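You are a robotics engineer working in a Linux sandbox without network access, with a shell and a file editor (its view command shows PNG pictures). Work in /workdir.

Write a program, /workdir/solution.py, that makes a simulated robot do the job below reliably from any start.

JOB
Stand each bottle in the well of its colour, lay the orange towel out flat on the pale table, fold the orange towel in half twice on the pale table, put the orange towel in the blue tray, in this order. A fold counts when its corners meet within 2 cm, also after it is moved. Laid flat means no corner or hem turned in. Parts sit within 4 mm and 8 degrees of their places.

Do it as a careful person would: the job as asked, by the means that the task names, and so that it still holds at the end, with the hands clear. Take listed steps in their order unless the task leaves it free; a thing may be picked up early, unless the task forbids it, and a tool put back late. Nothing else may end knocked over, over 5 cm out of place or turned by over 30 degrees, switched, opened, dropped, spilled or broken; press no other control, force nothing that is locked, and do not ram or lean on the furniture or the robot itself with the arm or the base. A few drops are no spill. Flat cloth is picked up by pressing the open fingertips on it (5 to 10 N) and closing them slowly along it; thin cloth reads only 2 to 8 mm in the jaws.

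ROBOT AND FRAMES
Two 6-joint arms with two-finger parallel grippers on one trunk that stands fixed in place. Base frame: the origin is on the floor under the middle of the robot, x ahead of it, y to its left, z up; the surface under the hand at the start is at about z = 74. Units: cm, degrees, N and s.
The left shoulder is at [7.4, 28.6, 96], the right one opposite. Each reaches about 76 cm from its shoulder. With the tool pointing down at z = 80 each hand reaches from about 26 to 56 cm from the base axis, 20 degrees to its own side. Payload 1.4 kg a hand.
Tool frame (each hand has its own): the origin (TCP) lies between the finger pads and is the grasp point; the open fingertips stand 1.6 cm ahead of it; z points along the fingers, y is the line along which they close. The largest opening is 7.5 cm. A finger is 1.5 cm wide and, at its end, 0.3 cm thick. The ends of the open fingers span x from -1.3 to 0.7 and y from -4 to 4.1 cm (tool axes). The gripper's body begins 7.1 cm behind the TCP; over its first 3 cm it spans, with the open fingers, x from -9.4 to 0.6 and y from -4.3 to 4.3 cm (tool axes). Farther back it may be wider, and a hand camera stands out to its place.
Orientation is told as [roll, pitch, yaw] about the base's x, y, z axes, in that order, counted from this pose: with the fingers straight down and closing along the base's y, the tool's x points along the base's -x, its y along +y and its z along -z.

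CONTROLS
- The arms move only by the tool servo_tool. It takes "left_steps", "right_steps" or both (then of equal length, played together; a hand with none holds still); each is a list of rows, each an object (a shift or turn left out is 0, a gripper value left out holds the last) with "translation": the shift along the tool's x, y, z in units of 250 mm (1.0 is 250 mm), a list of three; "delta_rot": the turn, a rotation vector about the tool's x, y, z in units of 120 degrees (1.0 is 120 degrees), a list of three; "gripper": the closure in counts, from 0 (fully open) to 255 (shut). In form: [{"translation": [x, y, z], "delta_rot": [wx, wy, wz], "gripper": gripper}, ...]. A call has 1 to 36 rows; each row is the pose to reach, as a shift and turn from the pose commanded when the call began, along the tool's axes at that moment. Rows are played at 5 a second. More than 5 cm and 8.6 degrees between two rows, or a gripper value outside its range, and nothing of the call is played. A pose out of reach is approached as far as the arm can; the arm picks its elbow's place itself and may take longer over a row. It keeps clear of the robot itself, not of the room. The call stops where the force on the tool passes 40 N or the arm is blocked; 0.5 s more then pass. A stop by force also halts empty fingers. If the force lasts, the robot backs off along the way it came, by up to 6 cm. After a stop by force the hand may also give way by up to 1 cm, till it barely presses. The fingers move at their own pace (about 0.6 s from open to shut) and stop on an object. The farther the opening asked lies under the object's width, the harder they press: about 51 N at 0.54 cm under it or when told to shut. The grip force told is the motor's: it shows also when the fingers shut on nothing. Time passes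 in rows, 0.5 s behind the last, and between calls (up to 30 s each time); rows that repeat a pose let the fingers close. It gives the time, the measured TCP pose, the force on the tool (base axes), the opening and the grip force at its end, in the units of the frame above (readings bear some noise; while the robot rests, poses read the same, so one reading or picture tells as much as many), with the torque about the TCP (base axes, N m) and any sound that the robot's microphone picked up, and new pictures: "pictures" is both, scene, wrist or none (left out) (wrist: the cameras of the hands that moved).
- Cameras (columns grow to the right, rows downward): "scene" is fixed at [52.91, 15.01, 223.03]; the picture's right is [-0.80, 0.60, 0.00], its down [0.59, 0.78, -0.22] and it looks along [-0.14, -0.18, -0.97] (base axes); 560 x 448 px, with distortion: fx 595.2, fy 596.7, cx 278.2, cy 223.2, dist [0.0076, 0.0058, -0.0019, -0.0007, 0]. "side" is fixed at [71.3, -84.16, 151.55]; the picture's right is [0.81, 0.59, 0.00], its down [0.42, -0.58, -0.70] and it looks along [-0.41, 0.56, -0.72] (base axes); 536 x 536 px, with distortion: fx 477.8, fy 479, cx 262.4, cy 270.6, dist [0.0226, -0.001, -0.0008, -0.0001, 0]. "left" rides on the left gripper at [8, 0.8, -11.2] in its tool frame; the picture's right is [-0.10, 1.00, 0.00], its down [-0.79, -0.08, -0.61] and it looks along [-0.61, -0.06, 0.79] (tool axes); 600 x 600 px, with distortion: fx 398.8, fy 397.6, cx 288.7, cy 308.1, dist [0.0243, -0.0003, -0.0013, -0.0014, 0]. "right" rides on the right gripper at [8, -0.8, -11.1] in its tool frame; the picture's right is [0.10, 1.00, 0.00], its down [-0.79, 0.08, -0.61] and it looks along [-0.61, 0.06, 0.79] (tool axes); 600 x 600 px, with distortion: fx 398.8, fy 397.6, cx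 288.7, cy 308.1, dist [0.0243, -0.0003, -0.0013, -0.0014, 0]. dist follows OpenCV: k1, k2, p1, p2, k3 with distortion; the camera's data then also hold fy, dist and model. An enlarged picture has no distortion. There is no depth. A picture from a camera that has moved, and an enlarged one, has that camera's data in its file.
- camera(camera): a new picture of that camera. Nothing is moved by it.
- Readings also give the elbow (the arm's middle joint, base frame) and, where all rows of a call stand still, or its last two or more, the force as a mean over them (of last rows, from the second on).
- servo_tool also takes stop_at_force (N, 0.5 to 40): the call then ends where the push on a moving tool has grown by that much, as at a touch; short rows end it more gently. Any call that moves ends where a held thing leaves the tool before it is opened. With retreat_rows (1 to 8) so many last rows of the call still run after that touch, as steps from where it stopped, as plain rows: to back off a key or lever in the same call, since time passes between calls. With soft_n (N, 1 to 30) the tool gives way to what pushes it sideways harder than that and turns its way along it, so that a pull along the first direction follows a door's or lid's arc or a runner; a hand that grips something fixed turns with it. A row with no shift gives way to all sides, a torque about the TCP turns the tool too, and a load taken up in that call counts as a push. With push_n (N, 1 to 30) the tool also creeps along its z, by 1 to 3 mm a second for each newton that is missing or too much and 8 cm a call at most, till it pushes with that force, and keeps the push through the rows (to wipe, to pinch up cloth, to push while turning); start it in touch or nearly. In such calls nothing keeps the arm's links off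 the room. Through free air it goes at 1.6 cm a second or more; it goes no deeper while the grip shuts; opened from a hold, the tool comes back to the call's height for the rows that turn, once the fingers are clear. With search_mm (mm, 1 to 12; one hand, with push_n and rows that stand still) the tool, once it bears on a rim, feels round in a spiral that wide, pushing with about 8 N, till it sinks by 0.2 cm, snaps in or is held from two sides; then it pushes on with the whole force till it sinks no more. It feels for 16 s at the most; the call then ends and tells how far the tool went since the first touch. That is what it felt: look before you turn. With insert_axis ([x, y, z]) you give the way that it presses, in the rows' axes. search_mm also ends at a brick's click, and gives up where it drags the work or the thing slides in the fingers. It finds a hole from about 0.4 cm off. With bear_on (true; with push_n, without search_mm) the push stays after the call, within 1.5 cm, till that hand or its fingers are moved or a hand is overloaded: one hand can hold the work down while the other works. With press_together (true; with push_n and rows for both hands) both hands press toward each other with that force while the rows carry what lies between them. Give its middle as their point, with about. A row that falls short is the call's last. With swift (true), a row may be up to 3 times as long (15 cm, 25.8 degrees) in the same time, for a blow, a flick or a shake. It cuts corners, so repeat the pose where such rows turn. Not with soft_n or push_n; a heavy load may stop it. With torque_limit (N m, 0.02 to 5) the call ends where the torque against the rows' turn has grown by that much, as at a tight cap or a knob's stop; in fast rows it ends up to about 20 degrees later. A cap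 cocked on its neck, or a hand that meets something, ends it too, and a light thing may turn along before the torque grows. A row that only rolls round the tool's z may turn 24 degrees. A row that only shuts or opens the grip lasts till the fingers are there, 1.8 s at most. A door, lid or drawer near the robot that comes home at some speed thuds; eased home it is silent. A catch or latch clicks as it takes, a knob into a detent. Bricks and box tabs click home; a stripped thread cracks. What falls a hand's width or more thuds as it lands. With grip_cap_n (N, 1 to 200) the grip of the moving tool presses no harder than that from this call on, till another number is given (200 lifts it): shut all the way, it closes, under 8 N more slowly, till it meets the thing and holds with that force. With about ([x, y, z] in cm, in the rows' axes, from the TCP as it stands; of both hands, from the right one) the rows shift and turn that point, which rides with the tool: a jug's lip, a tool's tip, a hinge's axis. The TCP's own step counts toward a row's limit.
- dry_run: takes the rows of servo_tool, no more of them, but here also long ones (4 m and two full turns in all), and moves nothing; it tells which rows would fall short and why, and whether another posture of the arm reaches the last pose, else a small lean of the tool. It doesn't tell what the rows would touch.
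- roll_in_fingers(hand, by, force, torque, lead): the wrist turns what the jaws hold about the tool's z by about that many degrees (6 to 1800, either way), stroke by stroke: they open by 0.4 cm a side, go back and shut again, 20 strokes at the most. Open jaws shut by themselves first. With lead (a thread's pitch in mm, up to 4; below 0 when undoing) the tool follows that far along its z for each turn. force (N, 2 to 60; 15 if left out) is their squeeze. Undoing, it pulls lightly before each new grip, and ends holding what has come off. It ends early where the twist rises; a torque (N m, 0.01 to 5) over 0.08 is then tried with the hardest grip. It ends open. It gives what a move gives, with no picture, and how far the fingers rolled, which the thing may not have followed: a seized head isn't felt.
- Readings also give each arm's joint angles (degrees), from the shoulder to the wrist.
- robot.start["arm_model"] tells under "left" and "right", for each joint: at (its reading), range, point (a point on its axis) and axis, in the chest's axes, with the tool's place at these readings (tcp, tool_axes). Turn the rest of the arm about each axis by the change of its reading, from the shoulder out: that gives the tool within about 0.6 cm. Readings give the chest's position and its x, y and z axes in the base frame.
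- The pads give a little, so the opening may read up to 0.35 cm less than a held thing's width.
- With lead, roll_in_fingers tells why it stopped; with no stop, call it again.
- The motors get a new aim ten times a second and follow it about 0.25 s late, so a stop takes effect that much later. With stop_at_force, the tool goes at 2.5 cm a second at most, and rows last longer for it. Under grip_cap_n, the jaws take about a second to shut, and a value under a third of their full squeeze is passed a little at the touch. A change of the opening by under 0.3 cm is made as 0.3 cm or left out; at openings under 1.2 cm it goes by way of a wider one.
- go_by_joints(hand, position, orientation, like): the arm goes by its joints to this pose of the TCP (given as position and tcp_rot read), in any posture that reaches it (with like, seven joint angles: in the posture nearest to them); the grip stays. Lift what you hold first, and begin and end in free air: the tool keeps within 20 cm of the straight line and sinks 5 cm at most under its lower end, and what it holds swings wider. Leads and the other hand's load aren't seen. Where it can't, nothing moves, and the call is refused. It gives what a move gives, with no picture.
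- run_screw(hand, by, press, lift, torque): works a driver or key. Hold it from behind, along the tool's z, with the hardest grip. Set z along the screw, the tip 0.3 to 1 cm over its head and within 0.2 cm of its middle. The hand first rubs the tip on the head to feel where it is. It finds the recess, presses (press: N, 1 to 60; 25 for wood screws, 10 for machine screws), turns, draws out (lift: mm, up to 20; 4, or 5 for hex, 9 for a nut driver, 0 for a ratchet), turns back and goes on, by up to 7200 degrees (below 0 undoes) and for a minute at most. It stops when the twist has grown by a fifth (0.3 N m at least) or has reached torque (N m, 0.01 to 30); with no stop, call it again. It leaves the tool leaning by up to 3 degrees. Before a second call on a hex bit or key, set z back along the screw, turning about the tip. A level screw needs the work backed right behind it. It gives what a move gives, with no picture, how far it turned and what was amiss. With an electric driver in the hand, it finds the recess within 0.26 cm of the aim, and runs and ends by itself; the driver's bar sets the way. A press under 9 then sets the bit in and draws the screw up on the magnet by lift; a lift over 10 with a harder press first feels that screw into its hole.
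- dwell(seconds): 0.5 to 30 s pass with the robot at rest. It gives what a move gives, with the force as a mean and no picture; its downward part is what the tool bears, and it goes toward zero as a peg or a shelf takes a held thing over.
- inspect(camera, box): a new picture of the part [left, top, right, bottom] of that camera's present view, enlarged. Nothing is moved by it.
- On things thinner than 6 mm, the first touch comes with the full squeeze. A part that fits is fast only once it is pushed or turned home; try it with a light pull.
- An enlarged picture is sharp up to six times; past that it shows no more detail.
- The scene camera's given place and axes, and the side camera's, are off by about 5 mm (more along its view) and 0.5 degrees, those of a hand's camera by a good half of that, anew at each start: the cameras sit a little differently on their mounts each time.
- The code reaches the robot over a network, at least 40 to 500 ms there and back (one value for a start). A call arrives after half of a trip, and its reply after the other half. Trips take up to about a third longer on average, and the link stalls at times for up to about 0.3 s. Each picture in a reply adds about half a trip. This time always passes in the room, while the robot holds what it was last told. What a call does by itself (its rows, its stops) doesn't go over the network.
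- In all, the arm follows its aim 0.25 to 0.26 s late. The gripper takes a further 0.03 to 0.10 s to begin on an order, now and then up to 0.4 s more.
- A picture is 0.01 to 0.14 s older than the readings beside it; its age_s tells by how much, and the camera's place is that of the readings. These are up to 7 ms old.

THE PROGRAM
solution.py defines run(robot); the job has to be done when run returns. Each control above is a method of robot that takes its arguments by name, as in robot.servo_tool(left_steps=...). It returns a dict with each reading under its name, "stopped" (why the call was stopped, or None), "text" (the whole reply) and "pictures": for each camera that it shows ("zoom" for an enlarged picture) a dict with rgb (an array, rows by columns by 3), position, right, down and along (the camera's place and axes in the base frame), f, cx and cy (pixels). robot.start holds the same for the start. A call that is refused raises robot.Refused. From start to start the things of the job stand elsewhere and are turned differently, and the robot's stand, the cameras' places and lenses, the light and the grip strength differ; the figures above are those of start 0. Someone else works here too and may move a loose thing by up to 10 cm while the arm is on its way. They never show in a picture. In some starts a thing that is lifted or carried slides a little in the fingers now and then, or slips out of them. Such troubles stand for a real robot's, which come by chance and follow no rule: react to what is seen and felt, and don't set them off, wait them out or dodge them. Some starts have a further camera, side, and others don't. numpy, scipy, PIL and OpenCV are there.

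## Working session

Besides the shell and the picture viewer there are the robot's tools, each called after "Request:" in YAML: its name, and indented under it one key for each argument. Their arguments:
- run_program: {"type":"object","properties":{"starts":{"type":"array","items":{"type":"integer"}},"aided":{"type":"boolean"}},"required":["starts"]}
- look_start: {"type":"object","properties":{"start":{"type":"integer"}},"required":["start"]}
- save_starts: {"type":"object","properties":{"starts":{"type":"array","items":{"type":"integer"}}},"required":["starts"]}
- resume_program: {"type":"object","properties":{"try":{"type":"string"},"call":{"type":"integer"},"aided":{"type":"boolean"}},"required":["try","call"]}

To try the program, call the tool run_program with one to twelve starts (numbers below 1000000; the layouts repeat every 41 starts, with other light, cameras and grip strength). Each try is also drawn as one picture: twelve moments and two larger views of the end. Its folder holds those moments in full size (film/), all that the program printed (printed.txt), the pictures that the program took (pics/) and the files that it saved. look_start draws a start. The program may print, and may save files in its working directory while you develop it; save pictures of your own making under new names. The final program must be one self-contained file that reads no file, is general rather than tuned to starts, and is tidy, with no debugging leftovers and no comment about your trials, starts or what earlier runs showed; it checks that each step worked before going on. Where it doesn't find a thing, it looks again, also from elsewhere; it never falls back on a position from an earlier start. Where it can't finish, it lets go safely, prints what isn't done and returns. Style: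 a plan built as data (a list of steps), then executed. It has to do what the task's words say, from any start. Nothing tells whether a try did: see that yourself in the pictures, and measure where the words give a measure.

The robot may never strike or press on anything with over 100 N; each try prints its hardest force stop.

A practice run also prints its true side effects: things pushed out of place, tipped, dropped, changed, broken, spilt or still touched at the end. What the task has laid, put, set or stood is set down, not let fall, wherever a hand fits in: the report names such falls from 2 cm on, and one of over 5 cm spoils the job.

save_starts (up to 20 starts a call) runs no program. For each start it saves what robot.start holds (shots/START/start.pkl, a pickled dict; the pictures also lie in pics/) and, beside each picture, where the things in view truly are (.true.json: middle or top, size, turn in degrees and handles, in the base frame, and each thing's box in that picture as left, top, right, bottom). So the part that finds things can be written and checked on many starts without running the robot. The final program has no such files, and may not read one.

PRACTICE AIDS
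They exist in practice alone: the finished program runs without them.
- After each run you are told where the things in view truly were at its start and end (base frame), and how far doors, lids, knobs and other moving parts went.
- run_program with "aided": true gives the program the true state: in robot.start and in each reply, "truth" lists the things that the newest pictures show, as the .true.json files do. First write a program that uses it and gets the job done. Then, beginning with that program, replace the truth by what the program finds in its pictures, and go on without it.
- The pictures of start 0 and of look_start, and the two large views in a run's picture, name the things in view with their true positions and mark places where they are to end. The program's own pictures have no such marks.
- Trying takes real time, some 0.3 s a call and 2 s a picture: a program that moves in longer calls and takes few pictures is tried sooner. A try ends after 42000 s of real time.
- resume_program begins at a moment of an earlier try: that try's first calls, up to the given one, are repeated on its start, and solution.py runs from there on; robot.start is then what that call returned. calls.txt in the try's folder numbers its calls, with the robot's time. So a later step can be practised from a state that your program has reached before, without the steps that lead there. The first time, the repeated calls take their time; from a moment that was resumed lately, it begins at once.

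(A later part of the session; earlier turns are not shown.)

```bash
cd /workdir; cat src/p7_cloth.py
```

```text
# ---------------------------------------------------------------- handling cloth

EMPTY_JAWS = 0.12
SPLAY = 36.0
TILTS = combinations(*[range(-105, 106, 15)] * 3).T
TILTS = TILTS[norm(TILTS) <= 106]
PLATE_BERTH = OWN_BODY[0]._replace(rounding=1.5)

# One finger pins the cloth at the anchor. The other starts outside it, lower by the tilt, and
# sweeps along the bearing inward. Without drift, both sweep toward each other.
Pinch = namedtuple("Pinch", "anchor inward opening tilt drift", defaults=[1])


def best_pair(poses, costs):
    """The least cost for one or both hands, and the pose or row of poses that each takes for it."""
    if len(poses) == 1:
        (hand, total), = costs.items()
        return total.min(), {hand: chosen(poses[hand], total.argmin())}
    few = {hand: np.argsort(costs[hand])[:90] for hand in HANDS}
    (left, radii), (right, _) = (arm_balls(hand, chosen(poses[hand], few[hand]), HAND_ROOM)
                                 for hand in HANDS)
    gap = norm(left[:, None, ..., :7, None, :] - right[..., None, :7, :]) - radii[:7, None] - radii[:7]
    total = (costs["left"][few["left"], None] + costs["right"][few["right"]]
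             + tightness(gap.reshape(*gap.shape[:2], -1).min(-1)))
    picks = np.unravel_index(total.argmin(), total.shape)
    return total.min(), {hand: chosen(poses[hand], few[hand][k]) for hand, k in zip(HANDS, picks)}


def to_inner_finger(pinch, R):
    return R[..., 1] * np.sign(R[..., 1] @ heading(pinch.inward))[..., None]


def closed_to(pinch, pose, width):
    """The pose at which jaws that have closed to this width keep to the anchor and to the table."""
    drift = pinch.drift * (pinch.opening - width) / 2
    return shifted(pose, drift * to_inner_finger(pinch, pose.R) * [1, 1, -1])


def plan_pinches(rig, pinches, obstacles, freedom, then=None, yaws=(90, -90)):
    """The cost and the hands' poses for their pinches.

    freedom tells how far the jaws may turn, and then gives each hand a motion that is to follow.
    """
    off, flip, lean = combinations(freedom * np.arange(-2, 3) / 1.5, yaws, range(-36, 43, 6))
    poses, costs, obstacles = {}, {}, obstacles + [PLATE_BERTH]
    for hand, pinch in pinches.items():
        R = (attitude(pinch.inward + flip + off, 0, -np.sign(flip) * pinch.tilt)
             @ turn_by(np.outer(lean, [0, -1, 0])))
        tips = pinch.anchor - pinch.opening / 2 * to_inner_finger(pinch, R)
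        # A leaning finger stands on one corner of its end.
        tips += 0.5 * R[..., 0] * np.clip(3 * R[:, 2:, 0], -1, 1)
        poses[hand] = low = tip_pose(tips, R)
        other = rig.arms[opposite(hand)].aim if len(pinches) == 1 else None
        costs[hand] = (off / freedom) ** 2 + (lean / 25) ** 2 + sum(
            awkwardness(rig, hand, shifted(low, z * UP), obstacles, pinch.opening, other) / 2
            for z in (0, 7, TRAVEL_Z - pinch.anchor[2]))
        if then:
            later = awkwardness(rig, hand, joined(then[hand], low), obstacles)
            change = np.hypot(np.subtract.outer(off + flip, off + flip), np.subtract.outer(lean, lean))
            costs[hand] += np.minimum((later + (change / 20) ** 2).min(1), 30)
    return best_pair(poses, costs)


def hover(rig, poses, obstacles, opening):
    """Bring open hands a little over their poses, from above."""
    approach(rig, {hand: aloft(pose) for hand, pose in poses.items()}, obstacles, opening=opening)
    rig.travel({hand: [shifted(pose, z * UP) for z in (7, 5)] for hand, pose in poses.items()})


def gather(rig, pinches, poses):
    """Press open fingertips on the cloth, and close them along it."""
    first = next(iter(poses))
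    opening = pinches[first].opening
    widths = np.r_[[opening] * 4, np.arange(opening, 1.2, -0.5), 0]
    # Rows in which a hand stands still would each wait for the fingers.
    ways = {hand: [shifted(closed_to(pinches[hand], pose, width), 0.12 * (1 - k % 2) * pose.R[:, 0])
                   for k, width in enumerate(widths)] for hand, pose in poses.items()}
    down = unit(sum(-UP @ pose.R for pose in poses.values()))
    if rig.move(ways, opening=widths, push_n=6, insert_axis=down.tolist()):
        rig.set_jaws(poses, 0.0, push_n=6, insert_axis=down.tolist())


def pinch_cloth(rig, pinches, poses, together=False):
    """Pinch cloth up from above; gives the point of it that each hand pinned."""
    rig.travel({hand: [shifted(pose, z * UP) for z in (2.5, 1, 0)] for hand, pose in poses.items()},
               loaded=True)
    for group in [poses] if together else [{hand: pose} for hand, pose in poses.items()]:
        gather(rig, pinches, group)
    pinned = {hand: rig.arms[hand].tip for hand in poses}
    rig.travel({hand: [Pose(rig.arms[hand].pose.p + 3.5 * UP, pose.R)]
                for hand, pose in poses.items()}, speed=8)
    check_hold(rig, poses)
    return pinned


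def holding(rig):
    return [hand for hand, arm in rig.arms.items() if EMPTY_JAWS < arm.opening < 3]


def check_hold(rig, hands):
    for hand in hands:
        if hand not in holding(rig):
            raise Trouble(f"the {hand} hand holds no cloth")


def pursue(rig, ways, **options):
    """Lead hands through their waypoints, going on where a pose between two of them falls short."""
    hand = next(iter(ways))
    for _ in range(4):
        path = stacked([rig.arms[hand].aim] + ways[hand]).p
        stopped = rig.move(ways, **options)
        if stopped != OUT_OF_REACH:
            break
        away = norm(path - rig.arms[hand].pose.p)
        passed = np.argmin(away[:-1] + away[1:] - norm(np.diff(path, axis=0)))
        ways = {name: way[passed:] for name, way in ways.items()}
    return stopped


def carry(rig, stations, obstacles, pitching=0.5, **options):
    """Lead held cloth through stations.

    A station is ({hand: the fingertip's place with the tool's axes}, how far these may turn).
    pitching is what a turn about the line between the hands costs, as against other turns.
    """
    poses = {hand: arm.aim for hand, arm in rig.arms.items()}
    ways, obstacles = {hand: [] for hand in stations[0][0]}, obstacles + [PLATE_BERTH]
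    for tips, freedom in stations:
        between = unit(tips["left"].p - tips["right"].p) if len(tips) > 1 else np.zeros(3)
        turned = (norm(TILTS) ** 2 + (pitching - 1) * (TILTS @ between) ** 2) / freedom ** 2
        choices, costs = {}, {}
        for hand, tip in tips.items():
            choices[hand] = tip_pose(tip.p, turn_by(TILTS) @ tip.R)
            motion = norm(inverse(hand, choices[hand]) - inverse(hand, poses[hand]))
            other = None if len(tips) > 1 else poses[opposite(hand)]
            costs[hand] = (turned + (motion / 120) ** 2
                           + awkwardness(rig, hand, choices[hand], obstacles, other=other))
        cost, best = best_pair(choices, costs)
        dbg("  carry", [(h[0], tips[h].p, turn_vector(best[h].R @ tips[h].R.T).round()) for h in tips], cost)  #dbg
        if np.isinf(cost):
            raise Trouble("the cloth cannot be carried there")
        poses.update(best)
        for hand in tips:
            ways[hand].append(best[hand])
    stopped = pursue(rig, ways, loaded=len(ways) > 1, **options)
    if stopped and (stopped == OUT_OF_REACH or "stop_at_force" not in options):
        raise Trouble(stopped)
    check_hold(rig, ways)


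def station(yaws, line, ahead, height, span, splay, freedom, lean=0.0):
    """Hands over a line on the table; splay turns their jaws toward the corners' diagonals.

    ahead, height, splay and lean are for both hands alike, or pairs for the left and the right one.
    """
    rows = np.transpose(np.broadcast_arrays(ahead, [span / 2, -span / 2], height, splay, lean))
    return {hand: Pose(placed(line, row[:3]),
                       line.R @ turn("y", -row[4]) @ attitude(yaws[hand] + HANDS[hand] * row[3]))
            for hand, row in zip(HANDS, rows) if hand in yaws}, freedom


def paired(hand, own, other):
    """A hand's own value and the other hand's, as a pair for the left and the right one."""
    return (own, other) if hand == "left" else (other, own)


def yaw_to_cloth(pinch, pose):
    return 90 * np.sign(wrapped(yaw_of(pose.R) - pinch.inward))


def let_go(rig, outward, obstacles, dabs=()):
    """Open the jaws with the inner fingers at rest, and leave each the way that its hem points.

    On their way these fingers dab the hem down, at the given distances.
    """
    aims, widths = {hand: rig.arms[hand].aim for hand in outward}, np.arange(1.5, 5.6)

    def leg(hand, width, along, rise):
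        aim = aims[hand]
        drift = aim.R[:, 1] * np.sign(aim.R[:, 1] @ outward[hand])
        pose = shifted(aim, drift * (width - 0.5) / 2 + along * outward[hand] + rise * UP)
        lowest = placed(pose, FINGERTIP)[2] - abs(drift[2]) * width / 2
        return shifted(pose, max(TABLE_Z + 0.9 - lowest, 0) * UP)

    def room_along(hand, way):
        return min(clearance(hand, stacked(way), obstacles + [PLATE_BERTH], widths[-1]).min(), 0.3)

    rig.move({hand: [leg(hand, w, 0, 0) for w in widths] for hand in aims}, opening=widths, loaded=True)
    # A hem that is to be dabbed at its very end is first left free to spring open.
    path = [(0, 2.2), (dabs[0] - 1, 1)] if dabs and dabs[0] > 1 else []
    path += [(at + 0.2 * k, rise) for at in dabs for k, rise in enumerate((0.2, -1.1, -1.1, 0.3))]
    path += [(dabs[-1] + 1, 2), (dabs[-1] + 1.2, 4)] if dabs else [(0.6, 0.3), (1, 2), (1.5, 4)]
    rig.move({hand: max(([leg(hand, widths[-1], share * along, rise) for along, rise in path]
                         for share in (1, 0.5, 0)), key=partial(room_along, hand)) for hand in aims},
             speed=8, loaded=True)
    raise_hands(rig, obstacles, outward)
```

```bash
cd /workdir; grep -n "^def \|^class " src/p8_towel.py; cat src/p2_reach.py
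```

```text
12:def survey_tray(rig, room):
21:def survey_towel(rig, room, height=LAYER):
32:def plan_lane(obstacles):
44:def push_tray(rig, room, by):
67:def spare_room(room, by=0.0):
73:def make_room(rig, room):
89:def confirm_towel(rig, room, hand, point):
104:def take_edge(rig, room, corners, grip, goal, splay):
132:def corner_pairs(outline):
147:def open_edge(outline):
160:def tip_pinches(outline, tip, depth):
168:def take_tip(rig, room, lane, hands, tips, depth=4.3):
186:def tips_near(outline, spot, spread):
197:def hang(rig, room, lane, hand, yaw):
209:def hanging_room(rig, hand):
213:def level_poses(rig, hand, point, obstacles, places, lean, roll, dislike):
230:def find_lowest(rig, room, hand):
257:def catch_lowest(rig, room, hand):
279:def tip_over(rig, room, lane, yaws, high):
298:def exchange_corner(rig, room, lane, yaws, hand):
313:def stretch(rig, room, lane, yaws):
323:def take_short_edge(rig, room, lane, unfolding):
358:def shake_out(rig, room, lane, yaws, span):
366:def hand_span(rig):
370:def taut_span(width, holds, grip):
374:def lift_edge(rig, room, lane, corners):
382:def glance(rig, near, height):
388:def draw_out(rig, room, lane, yaws, span):
405:def flatten_towel(rig, room):
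427:def lies_flat(room):
449:def plan_slide(rig, obstacles, now, goal, spots):
466:def slide_towel(rig, room, now, twists, places, holds):
485:def turn_towel(rig, room):
494:def take_middle(rig, room, end):
527:def halve_towel(rig, room):
547:def fold_towel(rig, room, fold):
580:def has_size(room, across, ahead, ragged=2.4):
587:def is_turned(room):
591:def is_halved(room):
595:def is_quartered(room, ragged=2.4):
599:def is_stowed(room):
604:def tray_walls(tray):
611:def sloping(hand, yaw, line, place, tilt):
616:def take_spine(rig, room, spine):
638:def to_upper_finger(R):
642:def plan_scoop(rig, obstacles, hems, lifter):
654:def take_hems(rig, room):
698:def put_in_tray(rig, room):
# ---------------------------------------------------------------- reaching past things

Box = namedtuple("Box", "pose half rounding")


def ball(centre, radius):
    return Box(Pose(centre, np.eye(3)), np.zeros(3), radius)


def box_distance(box, points):
    over = np.abs(local(box.pose, points)) - box.half
    return norm(np.maximum(over, 0)) + np.minimum(over.max(-1), 0) - box.rounding


# The plate that bears the arms, the mast between them, and the unseen corner behind the left one.
OWN_BODY = [Box(frame([0, 0, 82.5], 0), np.array([16.7, 60, 3.7]), 0),
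            Box(frame([-6, 0, 125], 0), np.array([4, 3, 40]), 2),
            Box(frame([-20, 46, 120], 0), np.array([20, 6, 30]), 0)]
ARM_RADIUS = 4.6
# Distance from the fingertip, and the finger's breadth and thickness there.
FINGER_SHAPE = [(0.15, 1.5, 0.3), (1, 1.9, 0.45), (2, 2.4, 0.7), (3, 3.5, 1), (4, 4.8, 1.4),
                (5.5, 7, 2.2)]
# Balls (x, y, z, radius) for the gripper's body, its motor, the wrist and the camera.
HAND_BULK = ([(x, y, -7.4, 1.5) for x in (-0.8, -4.4, -8) for y in (-3.1, 0, 3.1)]
             + [(-4.4, 0, -11.5, 3.3), (*WRIST, 3.5), (4, 0, -11.5, 1.5), (8.9, 0, -12.3, 2.3)])
# A few large balls for the room that the hands leave each other.
HAND_ROOM = [(0, 0, -1, 3.5), (-4.8, 0, -7.5, 8.3), (*WRIST, 4), (8.9, 0, -12.3, 4.2)]


def hand_balls(opening=None):
    """Balls that stand for a hand; without an opening, for shut fingers and only coarsely."""
    if opening is None:
        return [(0, 0, 0.6, 1), (-1, 0, -3, 2.2)] + HAND_BULK
    return [(0.7 - thick / 2 - share * (broad - thick), side * (opening + thick) / 2,
             FINGERTIP[2] - back, thick / 2) for back, broad, thick in FINGER_SHAPE
            for share in (0, 0.5, 1) for side in (-1, 1)] + HAND_BULK


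def arm_balls(hand, poses, balls):
    """Centres and radii of a hand's balls in these poses, and of seven more for the forearm."""
    balls = np.array(balls, float)
    elbow, end, motor, _ = skeleton(hand, inverse(hand, poses))
    centres = poses.p[..., None, :] + balls[:, :3] @ np.swapaxes(poses.R, -1, -2)
    return (np.concatenate([centres, motor[..., None, :], np.linspace(end, elbow, 6, axis=-2)], -2),
            np.r_[balls[:, 3], [3.8] * 7])


def clearance(hand, poses, obstacles, opening=None, other=None):
    """For each pose, the least gap to the table, the obstacles, the robot and the other hand."""
    centres, radii = arm_balls(hand, poses, hand_balls(opening))
    gaps = [box_distance(box, centres) - radii for box in OWN_BODY + obstacles]
    gaps.append((centres[..., 2] - TABLE_Z - radii)[..., -7 - len(HAND_BULK):])
    near = centres[..., :-7, :] - shoulder(hand)
    for link in (centres[..., -1:, :] - shoulder(hand), -10 * UP):
        share = np.clip((near * link).sum(-1) / (link * link).sum(-1), 0, 1)
        gaps.append(norm(near - share[..., None] * link) - ARM_RADIUS - radii[:-7])
    if other is not None:
        centres, radii = arm_balls(hand, poses, HAND_ROOM)
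        others, sizes = arm_balls(opposite(hand), other, HAND_ROOM)
        gaps.append((norm(centres[..., None, :] - others) - sizes).min(-1) - radii)
    return np.min([gap.min(-1) for gap in gaps], axis=0)


def opposite(hand):
    return "right" if hand == "left" else "left"


def tightness(gap):
    return np.where(gap > 0.15, 5 * np.clip(1 - gap / 2.5, 0, 1) ** 2, np.inf)


def awkwardness(rig, hand, poses, obstacles, opening=None, other=None):
    """A cost for each pose that rises near obstacles and the joints' ends, to infinity."""
    slack = rig.arms[hand].slack(poses)
    cost = np.where(slack > 1.5, 4 * np.clip(1 - slack / 14, 0, 1) ** 2, np.inf)
    fit = np.isfinite(cost)
    if fit.any():
        cost[fit] += tightness(clearance(hand, chosen(poses, fit), obstacles, opening, other))
    return cost


def swing(hand, a, b, count):
    """Waypoints from pose a to pose b, with all joints turning evenly."""
    return [forward(hand, q)
            for q in np.linspace(inverse(hand, a), inverse(hand, b), count + 1)[1:]]


def route(rig, hand, goal, obstacles):
    """Six waypoints that take a raised hand to a raised goal, clear of the obstacles."""
    arm = rig.arms[hand]
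    straight = arm.between(arm.aim, goal, np.arange(1, 7) / 6)
    ends = inverse(hand, stacked([arm.aim, goal]))
    ways = [swing(hand, arm.aim, goal, 6), [chosen(straight, k) for k in range(6)]]
    for facing in (-20 * HANDS[hand], ends[:, 0].mean()):
        ahead = forward(hand, [facing, 12, 96, 62, 0, ends[:, 5].mean()])
        ways.append(swing(hand, arm.aim, ahead, 3) + swing(hand, ahead, goal, 3))

    def risk(way):
        poses = stacked([pose for a, b in zip([arm.aim] + way, way) for pose in swing(hand, a, b, 2)])
        room = np.minimum(clearance(hand, poses, obstacles, arm.opening),
                          3 + poses.p[:, 2] - min(arm.aim.p[2], goal.p[2], TRAVEL_Z + 3))
        return round(np.sum(np.maximum(1.5 - room, 0) ** 3))

    return min(ways, key=risk)


def approach(rig, goals, obstacles, **options):
    """Take raised hands to raised goals: together, or else one after the other."""
    def ways(hands):
        return {hand: route(rig, hand, goals[hand], obstacles) for hand in hands}

    def astray(hand):
        return norm(rig.arms[hand].pose.p - goals[hand].p) > 2

    stopped = rig.move(ways(goals), **options)
    if stopped == OUT_OF_REACH and len(goals) > 1:
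        for hand in (*goals, *goals):
            stopped = rig.move(ways([hand]), **options)
    for hand in filter(astray, goals):
        stopped = stopped or rig.move({hand: [goals[hand]]}, **options)
    if stopped or any(map(astray, goals)):
        raise Trouble(stopped or "the arms are in each other's way")


def descend(rig, hand, goal, tolerance):
    """Ease a hand straight down to its goal."""
    above = rig.arms[hand].pose.p[2] - goal.p[2]
    if above > 2:
        rig.go(hand, *(shifted(goal, z * UP) for z in (0.6 * above, 1.2, 0)))
    rig.settle(hand, goal, tolerance)


def raise_hands(rig, obstacles, hands=tuple(HANDS)):
    """Draw low hands up to the height at which they pass over everything."""
    ways = {}
    for hand in hands:
        arm = rig.arms[hand]
        rise = TRAVEL_Z - placed(arm.aim, FINGERTIP)[2]
        if rise > 1:
            shift = at_height(combinations((-6, -3, 0, 3, 6), (-6, -3, 0, 3, 6)).T, rise)
            turns = np.tile(arm.aim.R, (len(shift), 1, 1))
            cost = norm(shift[:, :2]) + sum(np.minimum(awkwardness(
                rig, hand, Pose(arm.aim.p + share * shift, turns), obstacles, arm.opening), 30)
                for share in (0.3, 0.6, 1))
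            ways[hand] = [shifted(arm.aim, shift[cost.argmin()])]
    if ways and rig.move(ways):
        for hand, way in ways.items():
            rig.move({hand: way})


# Joint angles that hold an arm over the robot's own plate, or folded back behind it.
RESTING = {
    "left": [(-60, -3, 103, 70, 0, 0), (-85, -3, 103, 70, 0, 0), (-6, -55, 135, -60, 0, 0)],
    "right": [(-50, -3, 103, 70, 0, 0), (-90, -3, 103, 70, 0, 0), (-115, -3, 103, 70, 0, 0)],
}


def make_way(rig, hand, obstacles):
    """Rest a raised hand on its own side, unless it is there already."""
    if HANDS[hand] * rig.arms[hand].pose.p[1] < 25:
        rest = max(RESTING[hand], key=lambda q: -abs(q[0] - 40 * HANDS[hand]))
        approach(rig, {hand: forward(hand, rest)}, obstacles)


def hidden_by(hand, pose, eye, points):
    """Which points an arm in this pose hides from the eye."""
    centres, radii = arm_balls(hand, pose, hand_balls())
    centres = np.vstack([centres, np.linspace(centres[-1], shoulder(hand), 6)]) - eye
    widths = np.arcsin(np.minimum((np.r_[radii, [ARM_RADIUS] * 6] + 1.5) / norm(centres), 1))
    return (unit(points - eye) @ unit(centres).T > np.cos(widths)).any(-1)


def behind_arms(rig, points):
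    return np.any([hidden_by(hand, arm.pose, rig.scene.pose.p, points)
                   for hand, arm in rig.arms.items()], axis=0)


def clear_view(rig, points, obstacles, hands=tuple(HANDS)):
    """Rest those arms that hide any of these points from the scene camera; they must be raised."""
    ways = {}
    for hand in hands:
        now = inverse(hand, rig.arms[hand].aim)
        best = min([now] + RESTING[hand], key=lambda q: 1e-4 * np.abs(now - q).max()
                   + hidden_by(hand, forward(hand, q), rig.scene.pose.p, points).mean())
        if best is not now:
            ways[hand] = route(rig, hand, forward(hand, best), obstacles)
    if ways:
        rig.travel(ways)
```

```bash
cd /workdir; sed -n 1,430p src/p8_towel.py
```

```text
# ---------------------------------------------------------------- laying the towel flat

WORK_AREA = Grid((17, -62), (70, 16), 4)
HIGH_REACH = 73.8

# How corners are pinched: how far from the near edge, and how far the jaws are open, turned and tilted.
# Two layers are taken nearly square to the edge, or the outer one would go slack between the hands.
Grip = namedtuple("Grip", "layers depth opening splay tilt")
SINGLE, DOUBLE = Grip(1, 3.5, 5.8, SPLAY, 1.5), Grip(2, 4.6, 6.7, 12.0, 6.5)


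def survey_tray(rig, room):
    for _ in range(3):
        view = rig.look(TABLE.corners())
        with contextlib.suppress(Trouble):
            room.tray = find_tray(view, behind_arms(rig, view.table_points()))
            break
    return view


def survey_towel(rig, room, height=LAYER):
    """With the arms out of the way, find the tray and the towel's outline."""
    raise_hands(rig, room.obstacles())
    clear_view(rig, WORK_AREA.points(), room.obstacles())
    hidden = partial(behind_arms, rig)
    rough = find_towel(survey_tray(rig, room), hidden).points[::8]
    room.towel = find_towel(rig.look(np.vstack([rough + way for way in circle(3, count=8)])),
                            hidden, height)
    dbg_towel(room)  #dbg


def plan_lane(obstacles):
    """The room beside the flat towel where it fits best, and the frame of its near edge there."""
    x, y, facing = combinations((23, 25, 27), np.arange(-24, 3, 0.5), range(-16, 17, 4))
    x += abs(facing) / 5
    hems = at_height(combinations(np.linspace(-3, 48, 35), TOWEL_WIDTH * np.r_[-0.5, 0.5]).T, 0)
    points = at_height(np.c_[x, y], BOARD_Z)[:, None] + hems @ turn_by(-facing[:, None] * UP)
    gap = np.min([box_distance(box, at_height(points, box.pose.p[2])).min(1) for box in obstacles], 0)
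    best = np.argmin(np.maximum(6 - gap, 0) ** 2 + 99 * (gap < -0.4) + ((x - 23) / 2) ** 2
                     + ((y + 5) / 8) ** 2 + (facing / 8) ** 2)
    return gap[best], frame([x[best], y[best], TABLE_Z], facing[best])


def push_tray(rig, room, by):
    """Push the tray's outer wall: from within to move it aside, and from without to bring it back."""
    before, obstacles = room.tray.p, room.obstacles(but=["tray"])
    wall = -TRAY_SIZE[1] / 2 + 0.2 + 0.9 * np.sign(by)
    tips = placed(room.tray, [[0, wall + 2 * np.sign(by), 2], [0, wall - by, 2]])
    yaw, lean = combinations(bearing(room.tray.R[:, 1]) - np.r_[0, 180], range(-24, 25, 8))[..., None]
    ways = tip_pose(tips, attitude(yaw + [0, 0], lean))
    cost = (lean[:, 0] / 10) ** 2 + awkwardness(rig, "right", ways, obstacles, 7.0).max(1)
    cost += awkwardness(rig, "right", aloft(chosen(ways, np.s_[:, 0])), obstacles, 7.0)
    dbg("push tray", by, cost.min(), yaw[cost.argmin()], lean[cost.argmin()])  #dbg
    if np.isinf(cost.min()):
        raise Trouble("the tray's wall is out of reach")
    start, end = (chosen(ways, (cost.argmin(), k)) for k in (0, 1))
    hover(rig, {"right": start}, room.obstacles(), 7.0)
    rig.go("right", start, stop_at_force=12)
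    room.tray_shift += by
    rig.move({"right": [end, shifted(end, unit(start.p - end.p))]}, speed=5)
    rig.move({"right": [shifted(rig.arms["right"].aim, 4 * UP)]})
    survey_towel(rig, room)
    dbg("tray moved", (before - room.tray.p) @ room.tray.R)  #dbg
    room.tray_shift += np.clip((before - room.tray.p) @ room.tray.R[:, 1] / by - 1, -1, 0.3) * by


def spare_room(room, by=0.0):
    """The room beside the flat towel if the tray is moved aside by so much."""
    tray = slab(shifted(room.tray, -by * room.tray.R[:, 1]), TRAY_SIZE, 0.5)
    return plan_lane(room.obstacles(but=["tray"]) + [tray])[0]


def make_room(rig, room):
    """Move the tray aside as far as the towel needs, over bare table only."""
    need = next((by for by in (3, 4.5, 6, 7.5, 9) if spare_room(room, by) > 4.3), 10)
    beyond = TRAY_SIZE[1] / 2 + np.arange(3.0, need + 2)
    rows = placed(room.tray, at_height(combinations(-beyond, range(-17, 18))[::-1].T, 0))
    clear_view(rig, rows, room.obstacles())
    view = rig.look(rows)
    taken = (sample(wooden(view), view.pixel(rows)) < 0.5) & view.shows(rows, 2) & ~behind_arms(rig, rows)
    blocked = beyond[taken.reshape(len(beyond), -1).mean(1) > 0.15] - TRAY_SIZE[1] / 2
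    dbg("make room", need, taken.reshape(len(beyond), -1).mean(1))  #dbg
    by = np.min(blocked - 1.5, initial=need)
    if by < 1:
        raise Trouble("there is no bare table beside the tray")
    push_tray(rig, room, by)


def confirm_towel(rig, room, hand, point):
    """Make sure, by the camera of a hovering hand, that the towel still lies as it did at this point."""
    view, loop = rig.hand_view(hand), room.towel.points
    inward = unit(np.cross(UP, np.roll(loop, -8, 0) - np.roll(loop, 8, 0)))
    near = norm((loop - point)[:, :2]) < 9
    bare = wooden(view) & (tint(view)[..., 0] < 0.24)
    cloth = coloured(view, "orange") & (view.rgb[..., 0] > 110)
    for depth, wrong in ((2.5, bare), (-2.5, cloth)):
        probes = np.array([at_height(loop + depth * inward, z)[near] for z in (TABLE_Z, point[2])])
        seen = view.shows(probes).all(0)
        dbg("confirm", hand, depth, seen.sum(), np.sum(sample(wrong, view.pixel(probes)).min(0) > 0.5))  #dbg
        if np.sum(sample(wrong, view.pixel(probes)).min(0) > 0.5) > 0.3 * seen.sum() + 3:
            raise Trouble("the towel is not where it was")


def take_edge(rig, room, corners, grip, goal, splay):
    """Pinch up the corners of the towel's near edge, to lay them down at the frame goal.

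    Gives the hands' yaws to the edge, and where each holds the cloth, counted from its corner.
    """
    line, height = edge_between(*corners), grip.layers * LAYER
    corners, pinches, then = dict(zip(HANDS, corners)), {}, {}
    for hand, side in HANDS.items():
        anchor = corners[hand] + line.R @ [grip.depth, -2.7 * side, height]
        pinches[hand] = Pinch(anchor, bearing(line.R[:, 0]) - side * grip.splay, grip.opening, grip.tilt)
        end = Pose(placed(goal, local(line, anchor) + 3 * UP),
                   goal.R @ turn("z", side * (splay + grip.splay)))
        then[hand] = joined(end, inverted(Pose(anchor, line.R)))
    cost, poses = plan_pinches(rig, pinches, room.obstacles(), 6, then)
    dbg("take edge", cost, {h: (yaw_of(p.R).round(), p.R[:, 2]) for h, p in poses.items()})  #dbg
    if np.isinf(cost):
        raise Trouble("the towel's corners are out of reach")
    hover(rig, poses, room.obstacles(), grip.opening)
    for hand in HANDS:
        confirm_towel(rig, room, hand, corners[hand] + (height + 0.8) * UP)
    pinned = pinch_cloth(rig, pinches, poses)
    dbg_hold(rig)  #dbg
    if grip.layers > 1 and min(arm.opening for arm in rig.arms.values()) < 0.42:
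        raise Trouble("a layer of the towel was left behind")
    return ({hand: yaw_to_cloth(pinches[hand], poses[hand]) for hand in HANDS},
            {hand: (pinned[hand] - corners[hand]) @ line.R for hand in HANDS})


def corner_pairs(outline):
    """Pairs of a left and a right corner, the likeliest ends of a near, short edge first."""
    pairs = []
    for left, right in itertools.permutations(find_corners(outline), 2):
        line, apart = edge_between(left.point, right.point), norm(left.point - right.point)
        facing = abs(bearing(line.R[:, 0]))
        if facing < 100 and 9 < apart < 36:
            cloth = local(line, outline.points)[:, 0]
            doubt = (np.sqrt(min(left.flaw, 16)) + np.sqrt(min(right.flaw, 16))
                     + max(facing - 30, 0) / 10 + line.p[0] / 4 + min(-cloth.min(), cloth.max()) / 3
                     + abs(apart - TOWEL_WIDTH) / (4 if apart < TOWEL_WIDTH else 2))
            pairs.append((doubt, left, right))
    return [pair[1:] for pair in sorted(pairs, key=lambda pair: pair[0])]


def open_edge(outline):
    """The left and right end of a short edge that lies open toward the robot, if there is one."""
    if area_within(outline.points) < 0.5 * TOWEL_LENGTH * TOWEL_WIDTH:
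        return None
    for left, right in corner_pairs(outline):
        facing = bearing(left.point - right.point) - 90
        if (abs(norm(left.point - right.point) - TOWEL_WIDTH + 0.8) < 1.8 and abs(facing) < 45
                and all(corner.flaw < 6 and abs(wrapped(bearing(corner.inward) - facing + 45 * side)) < 20
                        for corner, side in ((left, 1), (right, -1)))):
            return left.point, right.point
    return None


def tip_pinches(outline, tip, depth):
    """Pinches at a tip of the towel, and beside it in case it lies against something."""
    for steps in (0, 10, -10, 20, -20):
        loop = np.roll(outline.points, -norm(outline.points - tip).argmin() - steps, 0)
        inward = unit(np.cross(UP, loop[10] - loop[-10]))
        yield Pinch(loop[0] + depth * inward + 1.4 * UP, bearing(inward), 6.2, 8.0 if depth < 6.2 else 3.0)


def take_tip(rig, room, lane, hands, tips, depth=4.3):
    """Pinch up the first of these tips that is in reach; gives the hand and its yaw to the cloth."""
    for tip, hand in itertools.product(tips, hands):
        later = Pose(placed(lane, [15, 12 * HANDS[hand], 10]), lane.R @ turn("z", -18 * HANDS[hand]))
        for pinch in tip_pinches(room.towel, tip, depth + 0.5 * (room.misses % 3)):
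            then = {hand: joined(later, inverted(frame(pinch.anchor, pinch.inward)))}
            # Only one way round leaves the wrist the turn that it needs to hang the towel up.
            cost, poses = plan_pinches(rig, {hand: pinch}, room.obstacles(), 12, then, [90 * HANDS[hand]])
            dbg("tip", hand, pinch.anchor, round(pinch.inward), cost)  #dbg
            if np.isfinite(cost):
                hover(rig, poses, room.obstacles(), pinch.opening)
                room.misses += 1
                pinch_cloth(rig, {hand: pinch}, poses)
                room.misses = 0
                return hand, yaw_to_cloth(pinch, poses[hand])
    raise Trouble("no tip of the towel is in reach")


def tips_near(outline, spot, spread):
    """The outline's tips, those first that are likeliest the corner which is looked for at a spot."""
    return [corner.point for corner in sorted(find_corners(outline), key=lambda corner: (
        norm(corner.point - spot) / spread + np.sqrt(min(corner.flaw, 25))))]


# The yaw of a hand to cloth that it caught from below, and that so leaves it on its camera's side.
CAUGHT = 180
HANG_HEIGHT = 67.0


def hang(rig, room, lane, hand, yaw):
    """Let the towel hang from one hand alone, high over the lane."""
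    other = opposite(hand)
    if rig.arms[other].opening < 3:
        rig.set_jaws([other], FULL_OPENING, rest=2)
    raise_hands(rig, room.obstacles(), [other])
    make_way(rig, other, room.obstacles() + [hanging_room(rig, hand)])
    over = partial(station, {hand: yaw}, Pose(lane.p * [1, 0.55, 1], lane.R), 14)
    halfway = (rig.arms[hand].tip[2] - TABLE_Z + HANG_HEIGHT) / 2
    carry(rig, [over(halfway, 0, -110, 60, 45), over(HANG_HEIGHT, 0, -180, 40, 90)], room.obstacles(), speed=18)


def hanging_room(rig, hand):
    return Box(frame(rig.arms[hand].tip - 28 * UP, 0), 16 * UP, 9.0)


def level_poses(rig, hand, point, obstacles, places, lean, roll, dislike):
    """Nearly level poses that face a point from these places (back, down).

    dislike gives the cost of the bearing that they face.
    """
    yaw, more, twist = combinations(range(-140, 141, 10), (-20, -13, -6, 0, 6), (-30, -15, 0, 15, 30))
    R = attitude(yaw, lean + more) @ turn_by(np.outer(roll + twist, UP))
    poses = [Pose(point - back * heading(yaw) - down * UP, R) for back, down in places]
    motion = norm(inverse(hand, poses[0]) - inverse(hand, rig.arms[hand].aim))
    cost = dislike(yaw) + (more / 12) ** 2 + (twist / 25) ** 2 + (motion / 150) ** 2 + sum(
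        awkwardness(rig, hand, pose, obstacles + [PLATE_BERTH], FULL_OPENING) for pose in poses)
    k = cost.argmin(); dbg("level pose", hand, point, yaw[k], lean + more[k], roll + twist[k], cost[k])  #dbg
    if np.isinf(cost.min()):
        raise Trouble("the hanging towel's end is out of reach")
    return [chosen(pose, cost.argmin()) for pose in poses]


def find_lowest(rig, room, hand):
    """The lowest point of the hanging towel, as a hand's camera sees it from two sides at its level."""
    top, obstacles = rig.arms[opposite(hand)].tip, room.obstacles()
    lowest, sights = top - 49 * UP, []

    def seen_already(yaw):
        return sum((np.maximum(45 - abs(wrapped(yaw - bearing(ray))), 0) / 12) ** 2 for _, ray in sights[-1:])

    for _ in range(6):
        pose, = level_poses(rig, hand, lowest, obstacles, [(15, -4)], 72, 0, seen_already)
        approach(rig, {hand: pose}, obstacles + [hanging_room(rig, opposite(hand))],
                 opening=FULL_OPENING, rest=1)
        sight = sight_lowest(rig.hand_view(hand))
        if not sight:
            lowest = top + 0.75 * (lowest - top)
        elif abs(sight[1][2]) > 0.22:
            lowest = lowest + 0.7 * (crossing([sight], lowest)[0] - lowest)
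        else:
            sights = sights[-1:] + [sight]
            lowest, miss = crossing(sights, lowest)
            dbg("lowest", lowest - top, miss, sight[1]); dbg("     ", *_true_towel())  #dbg
            if sights[0][1] @ sight[1] < 0.95 and miss < 1.3 and norm((lowest - top)[:2]) < 16:
                return lowest
        lowest = top + np.clip(lowest - top, [-10, -10, -55], [10, 10, -22])
    raise Trouble("the hanging towel's end cannot be made out")


def catch_lowest(rig, room, hand):
    """Take the lowest point of the hanging towel, which is always a corner.

    The hand comes with its camera up, so that its slanting fingers reach no cloth higher up.
    """
    top, obstacles = rig.arms[opposite(hand)].tip, room.obstacles()
    for attempt in range(3):
        goal = find_lowest(rig, room, hand) + (1.9 + 0.7 * attempt) * UP
        start, *way = level_poses(rig, hand, goal, obstacles, [(9, 2.5), (-0.3, 2.5), (-0.3, 0)], 80, 180,
                                  lambda yaw: heading(yaw) @ (goal - top) / 4)
        approach(rig, {hand: start}, obstacles + [hanging_room(rig, opposite(hand))])
        rig.go(hand, *way, speed=14)
        if PICS: rig.hand_view(hand)  #dbg
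        rig.set_jaws([hand], 0.0)
        rig.call("dwell", seconds=1.0)
        if PICS: rig.hand_view(hand); dbg("caught", hand_span(rig), rig.arms[hand].opening, *_true_towel())  #dbg
        if hand in holding(rig):
            return
        rig.go(hand, start, opening=FULL_OPENING)
    raise Trouble(f"the {hand} hand missed the hanging towel's end")


def tip_over(rig, room, lane, yaws, high):
    """Turn the towel that hangs from the high hand end over end, with the other hand at its foot."""
    length = 0.92 * hand_span(rig)
    span = max(0.54 * length, 19)
    top, drop = HANG_HEIGHT - 5, np.sqrt(max(length ** 2 - span ** 2, 0))
    first, last = (station(yaws, shifted(lane, HANDS[hand] * (6 - span / 2) * lane.R[:, 1]), 15,
                           paired(hand, top, top - drop), span, paired(hand, -140, -60), 60,
                           paired(hand, 70, 30)) for hand in (high, opposite(high)))
    level = station(yaws, lane, 13, top - drop / 2, max(length, span), -90, 60, 30)
    if PICS: carry(rig, [first, level], room.obstacles(), speed=18); dbg_side(rig, 32)  #dbg
    if PICS: return carry(rig, [last], room.obstacles(), speed=18)  #dbg
    carry(rig, [first, level, last], room.obstacles(), speed=18)


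# Speed, rest and places (ahead, height) that lay a hanging towel away from the robot. Its free end
# has to touch down slowly and at a flat angle, or the hem gets tucked under.
LAYING_AWAY = [(12, 4, [(1.5, 45.5)]), (6, 0, [(3, 44.5), (18, 37.5)]), (15, 0, [(26, 28), (33, 17), (37, 5)])]


def exchange_corner(rig, room, lane, yaws, hand):
    """Lay a hand's end of the diagonal away, and take the corner beside the other end; gives its yaw."""
    pair = partial(paired, hand)
    for speed, rest, places in LAYING_AWAY:
        carry(rig, [station(yaws, lane, pair(ahead, 9), pair(height + 1, 9), 24, pair(-130, -50), 60, pair(45, 0))
                    for ahead, height in places], room.obstacles(), speed=speed, rest=rest)
    let_go(rig, {hand: lane.R[:, 0]}, room.obstacles())
    spot = placed(lane, [8, 12 * HANDS[hand], 0])
    clear_view(rig, spot + circle(12), room.obstacles(), [hand])
    room.towel = find_towel(rig.look_around(spot, 26), partial(behind_arms, rig))
    dbg_side(rig)  #dbg
    tips = [tip for tip in tips_near(room.towel, spot, 2.5) if norm(tip - spot) < 15]
    return take_tip(rig, room, lane, [hand], tips[:2])[1]


def stretch(rig, room, lane, yaws):
    """Lift the towel and draw it taut between the hands; gives the span for that."""
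    over, slack = partial(station, yaws, lane, 12), max(0.85 * hand_span(rig), 17)
    carry(rig, [over(24, slack, -SPLAY, 60), over(42, slack, -10, 60)], room.obstacles())
    carry(rig, [over(42, 52, -35, 60)], room.obstacles(), stop_at_force=7)
    dbg("span", slack, hand_span(rig) - 0.7)  #dbg
    dbg_side(rig, 32)  #dbg
    return hand_span(rig) - 0.7


def take_short_edge(rig, room, lane, unfolding):
    """Go from corner to corner of the crumpled towel, up to a short edge; gives the yaws and span.

    The hand that came second leads the next time, since its side of the towel hangs out best.
    """
    spot = placed(lane, [5, 12 * HANDS[room.lead], 0])
    tips = tips_near(room.towel, spot, 9) + list(room.towel.points[::30])
    # With both fingertips on the cloth, a pinch takes the top layer alone and so undoes folds.
    high, yaw = take_tip(rig, room, lane, [room.lead, opposite(room.lead)], tips, 7.2 if unfolding else 4.3)
    mishaps = 0
    for _ in range(7):
        low = room.lead = opposite(high)
        dbg_cap()  #dbg
        yaws = {high: yaw, low: CAUGHT}
        try:
            hang(rig, room, lane, high, yaw)
            catch_lowest(rig, room, low)
            diagonal = hand_span(rig) > 47
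            tip_over(rig, room, lane, yaws, high)
            if diagonal:
                yaws[low] = exchange_corner(rig, room, lane, yaws, low)
            if not diagonal or yaw == CAUGHT:
                high, yaw = low, yaws[low]
                continue
            span = stretch(rig, room, lane, yaws)
            if 20.5 < span < 31.5:
                return yaws, span
        except Trouble:
            dbg("MISHAP", sys.exc_info()[1])  #dbg
            mishaps += 1
            if mishaps > 1 or high not in holding(rig):
                raise
    raise Trouble("no short edge of the towel came to hand")


def shake_out(rig, room, lane, yaws, span):
    """Lay the hanging towel away from the robot, so that its free end lies open."""
    for speed, rest, places in LAYING_AWAY:
        carry(rig, [station(yaws, lane, *place, span, 0, 60) for place in places], room.obstacles(),
              speed=speed, rest=rest)
    let_go(rig, dict.fromkeys(yaws, -lane.R[:, 0]), room.obstacles())


def hand_span(rig):
    return norm(rig.arms["left"].tip - rig.arms["right"].tip)


def taut_span(width, holds, grip):
    return width + holds["left"][1] - holds["right"][1] + 0.3 + 0.03 * grip.splay


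def lift_edge(rig, room, lane, corners):
    """Lift the towel by the corners of its near edge; gives the hands' yaws and span."""
    yaws, holds = take_edge(rig, room, corners, SINGLE, lane, -SPLAY)
    over, span = partial(station, yaws, edge_between(*corners)), taut_span(TOWEL_WIDTH, holds, SINGLE)
    carry(rig, [over(4, 9, span, -SPLAY, 30), over(8, 28, span, -SPLAY / 2, 45)], room.obstacles(), speed=16)
    return yaws, span


def glance(rig, near, height):
    """The outline of what lies beyond the frame near, while the hands hold the towel."""
    view = rig.look(placed(near, rectangle(46, TOWEL_WIDTH + 10) + [29, 0, 0]))
    return find_towel(view, partial(behind_arms, rig), height)


def draw_out(rig, room, lane, yaws, span):
    """Set the hanging towel's free end down far away, and draw the rest back to the robot."""
    over, obstacles = partial(station, yaws, lane), room.obstacles()
    reach = next(ahead for ahead in np.arange(52, 0, -0.5) if all(
        norm((placed(lane, [ahead, side * span / 2, 0]) - shoulder(hand))[:2]) < HIGH_REACH
        for hand, side in HANDS.items()))
    carry(rig, [over(26, 47, span, 0, 60), over(reach, 45.5, span, 0, 60)], obstacles, speed=16, rest=4)
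    carry(rig, [over(reach - back, height, span, 0, 60) for back, height in ((0, 43.3), (3, 41.3), (7, 38.5))],
          obstacles, speed=6)
    carry(rig, [over(reach - 19, 27, span, -10, 45), over(max(reach - 30, 11), 16, span, -20, 30),
                over(6.5, 7, span, -SPLAY, 20), over(0.5, 1.6, span, -SPLAY, 15)],
          obstacles + [PLATE_BERTH._replace(rounding=3.8)], speed=11)
    dbg_hold(rig)  #dbg
    let_go(rig, {hand: -lane.R @ heading(-side * SPLAY) for hand, side in HANDS.items()},
           obstacles, (0.7, 1.8))


def flatten_towel(rig, room):
    """Hanging free opens one end of the towel, so it is laid out one way and then the other."""
    lane, edge = plan_lane(room.obstacles())[1], room.laid != "folded" and open_edge(room.towel)
    room.tries["edge"] += 1
    if edge and room.tries["edge"] == 2:
        slide_towel(rig, room, edge_between(*edge), [0], [6],
                    [((5, aside), (5, -aside)) for aside in (11, 9)])
        survey_towel(rig, room)
        return
    if edge and room.tries["edge"] < 5:
        yaws, span = lift_edge(rig, room, lane, edge)
        lay_out = draw_out if room.laid is shake_out else shake_out
    else:
        unfolding, room.laid = room.laid == "folded", None
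        yaws, span = take_short_edge(rig, room, lane, unfolding)
        lay_out = shake_out
    room.laid, room.tries["edge"] = lay_out, 0
    lay_out(rig, room, lane, yaws, span)
    dbg("LAID", lay_out.__name__)  #dbg
    survey_towel(rig, room)


def lies_flat(room):
    sharp = [corner for corner in find_corners(room.towel) if corner.flaw < 8]
    return len(sharp) == 4 and has_size(room, WHOLE_WIDTH, WHOLE_LENGTH, 1.2)
```

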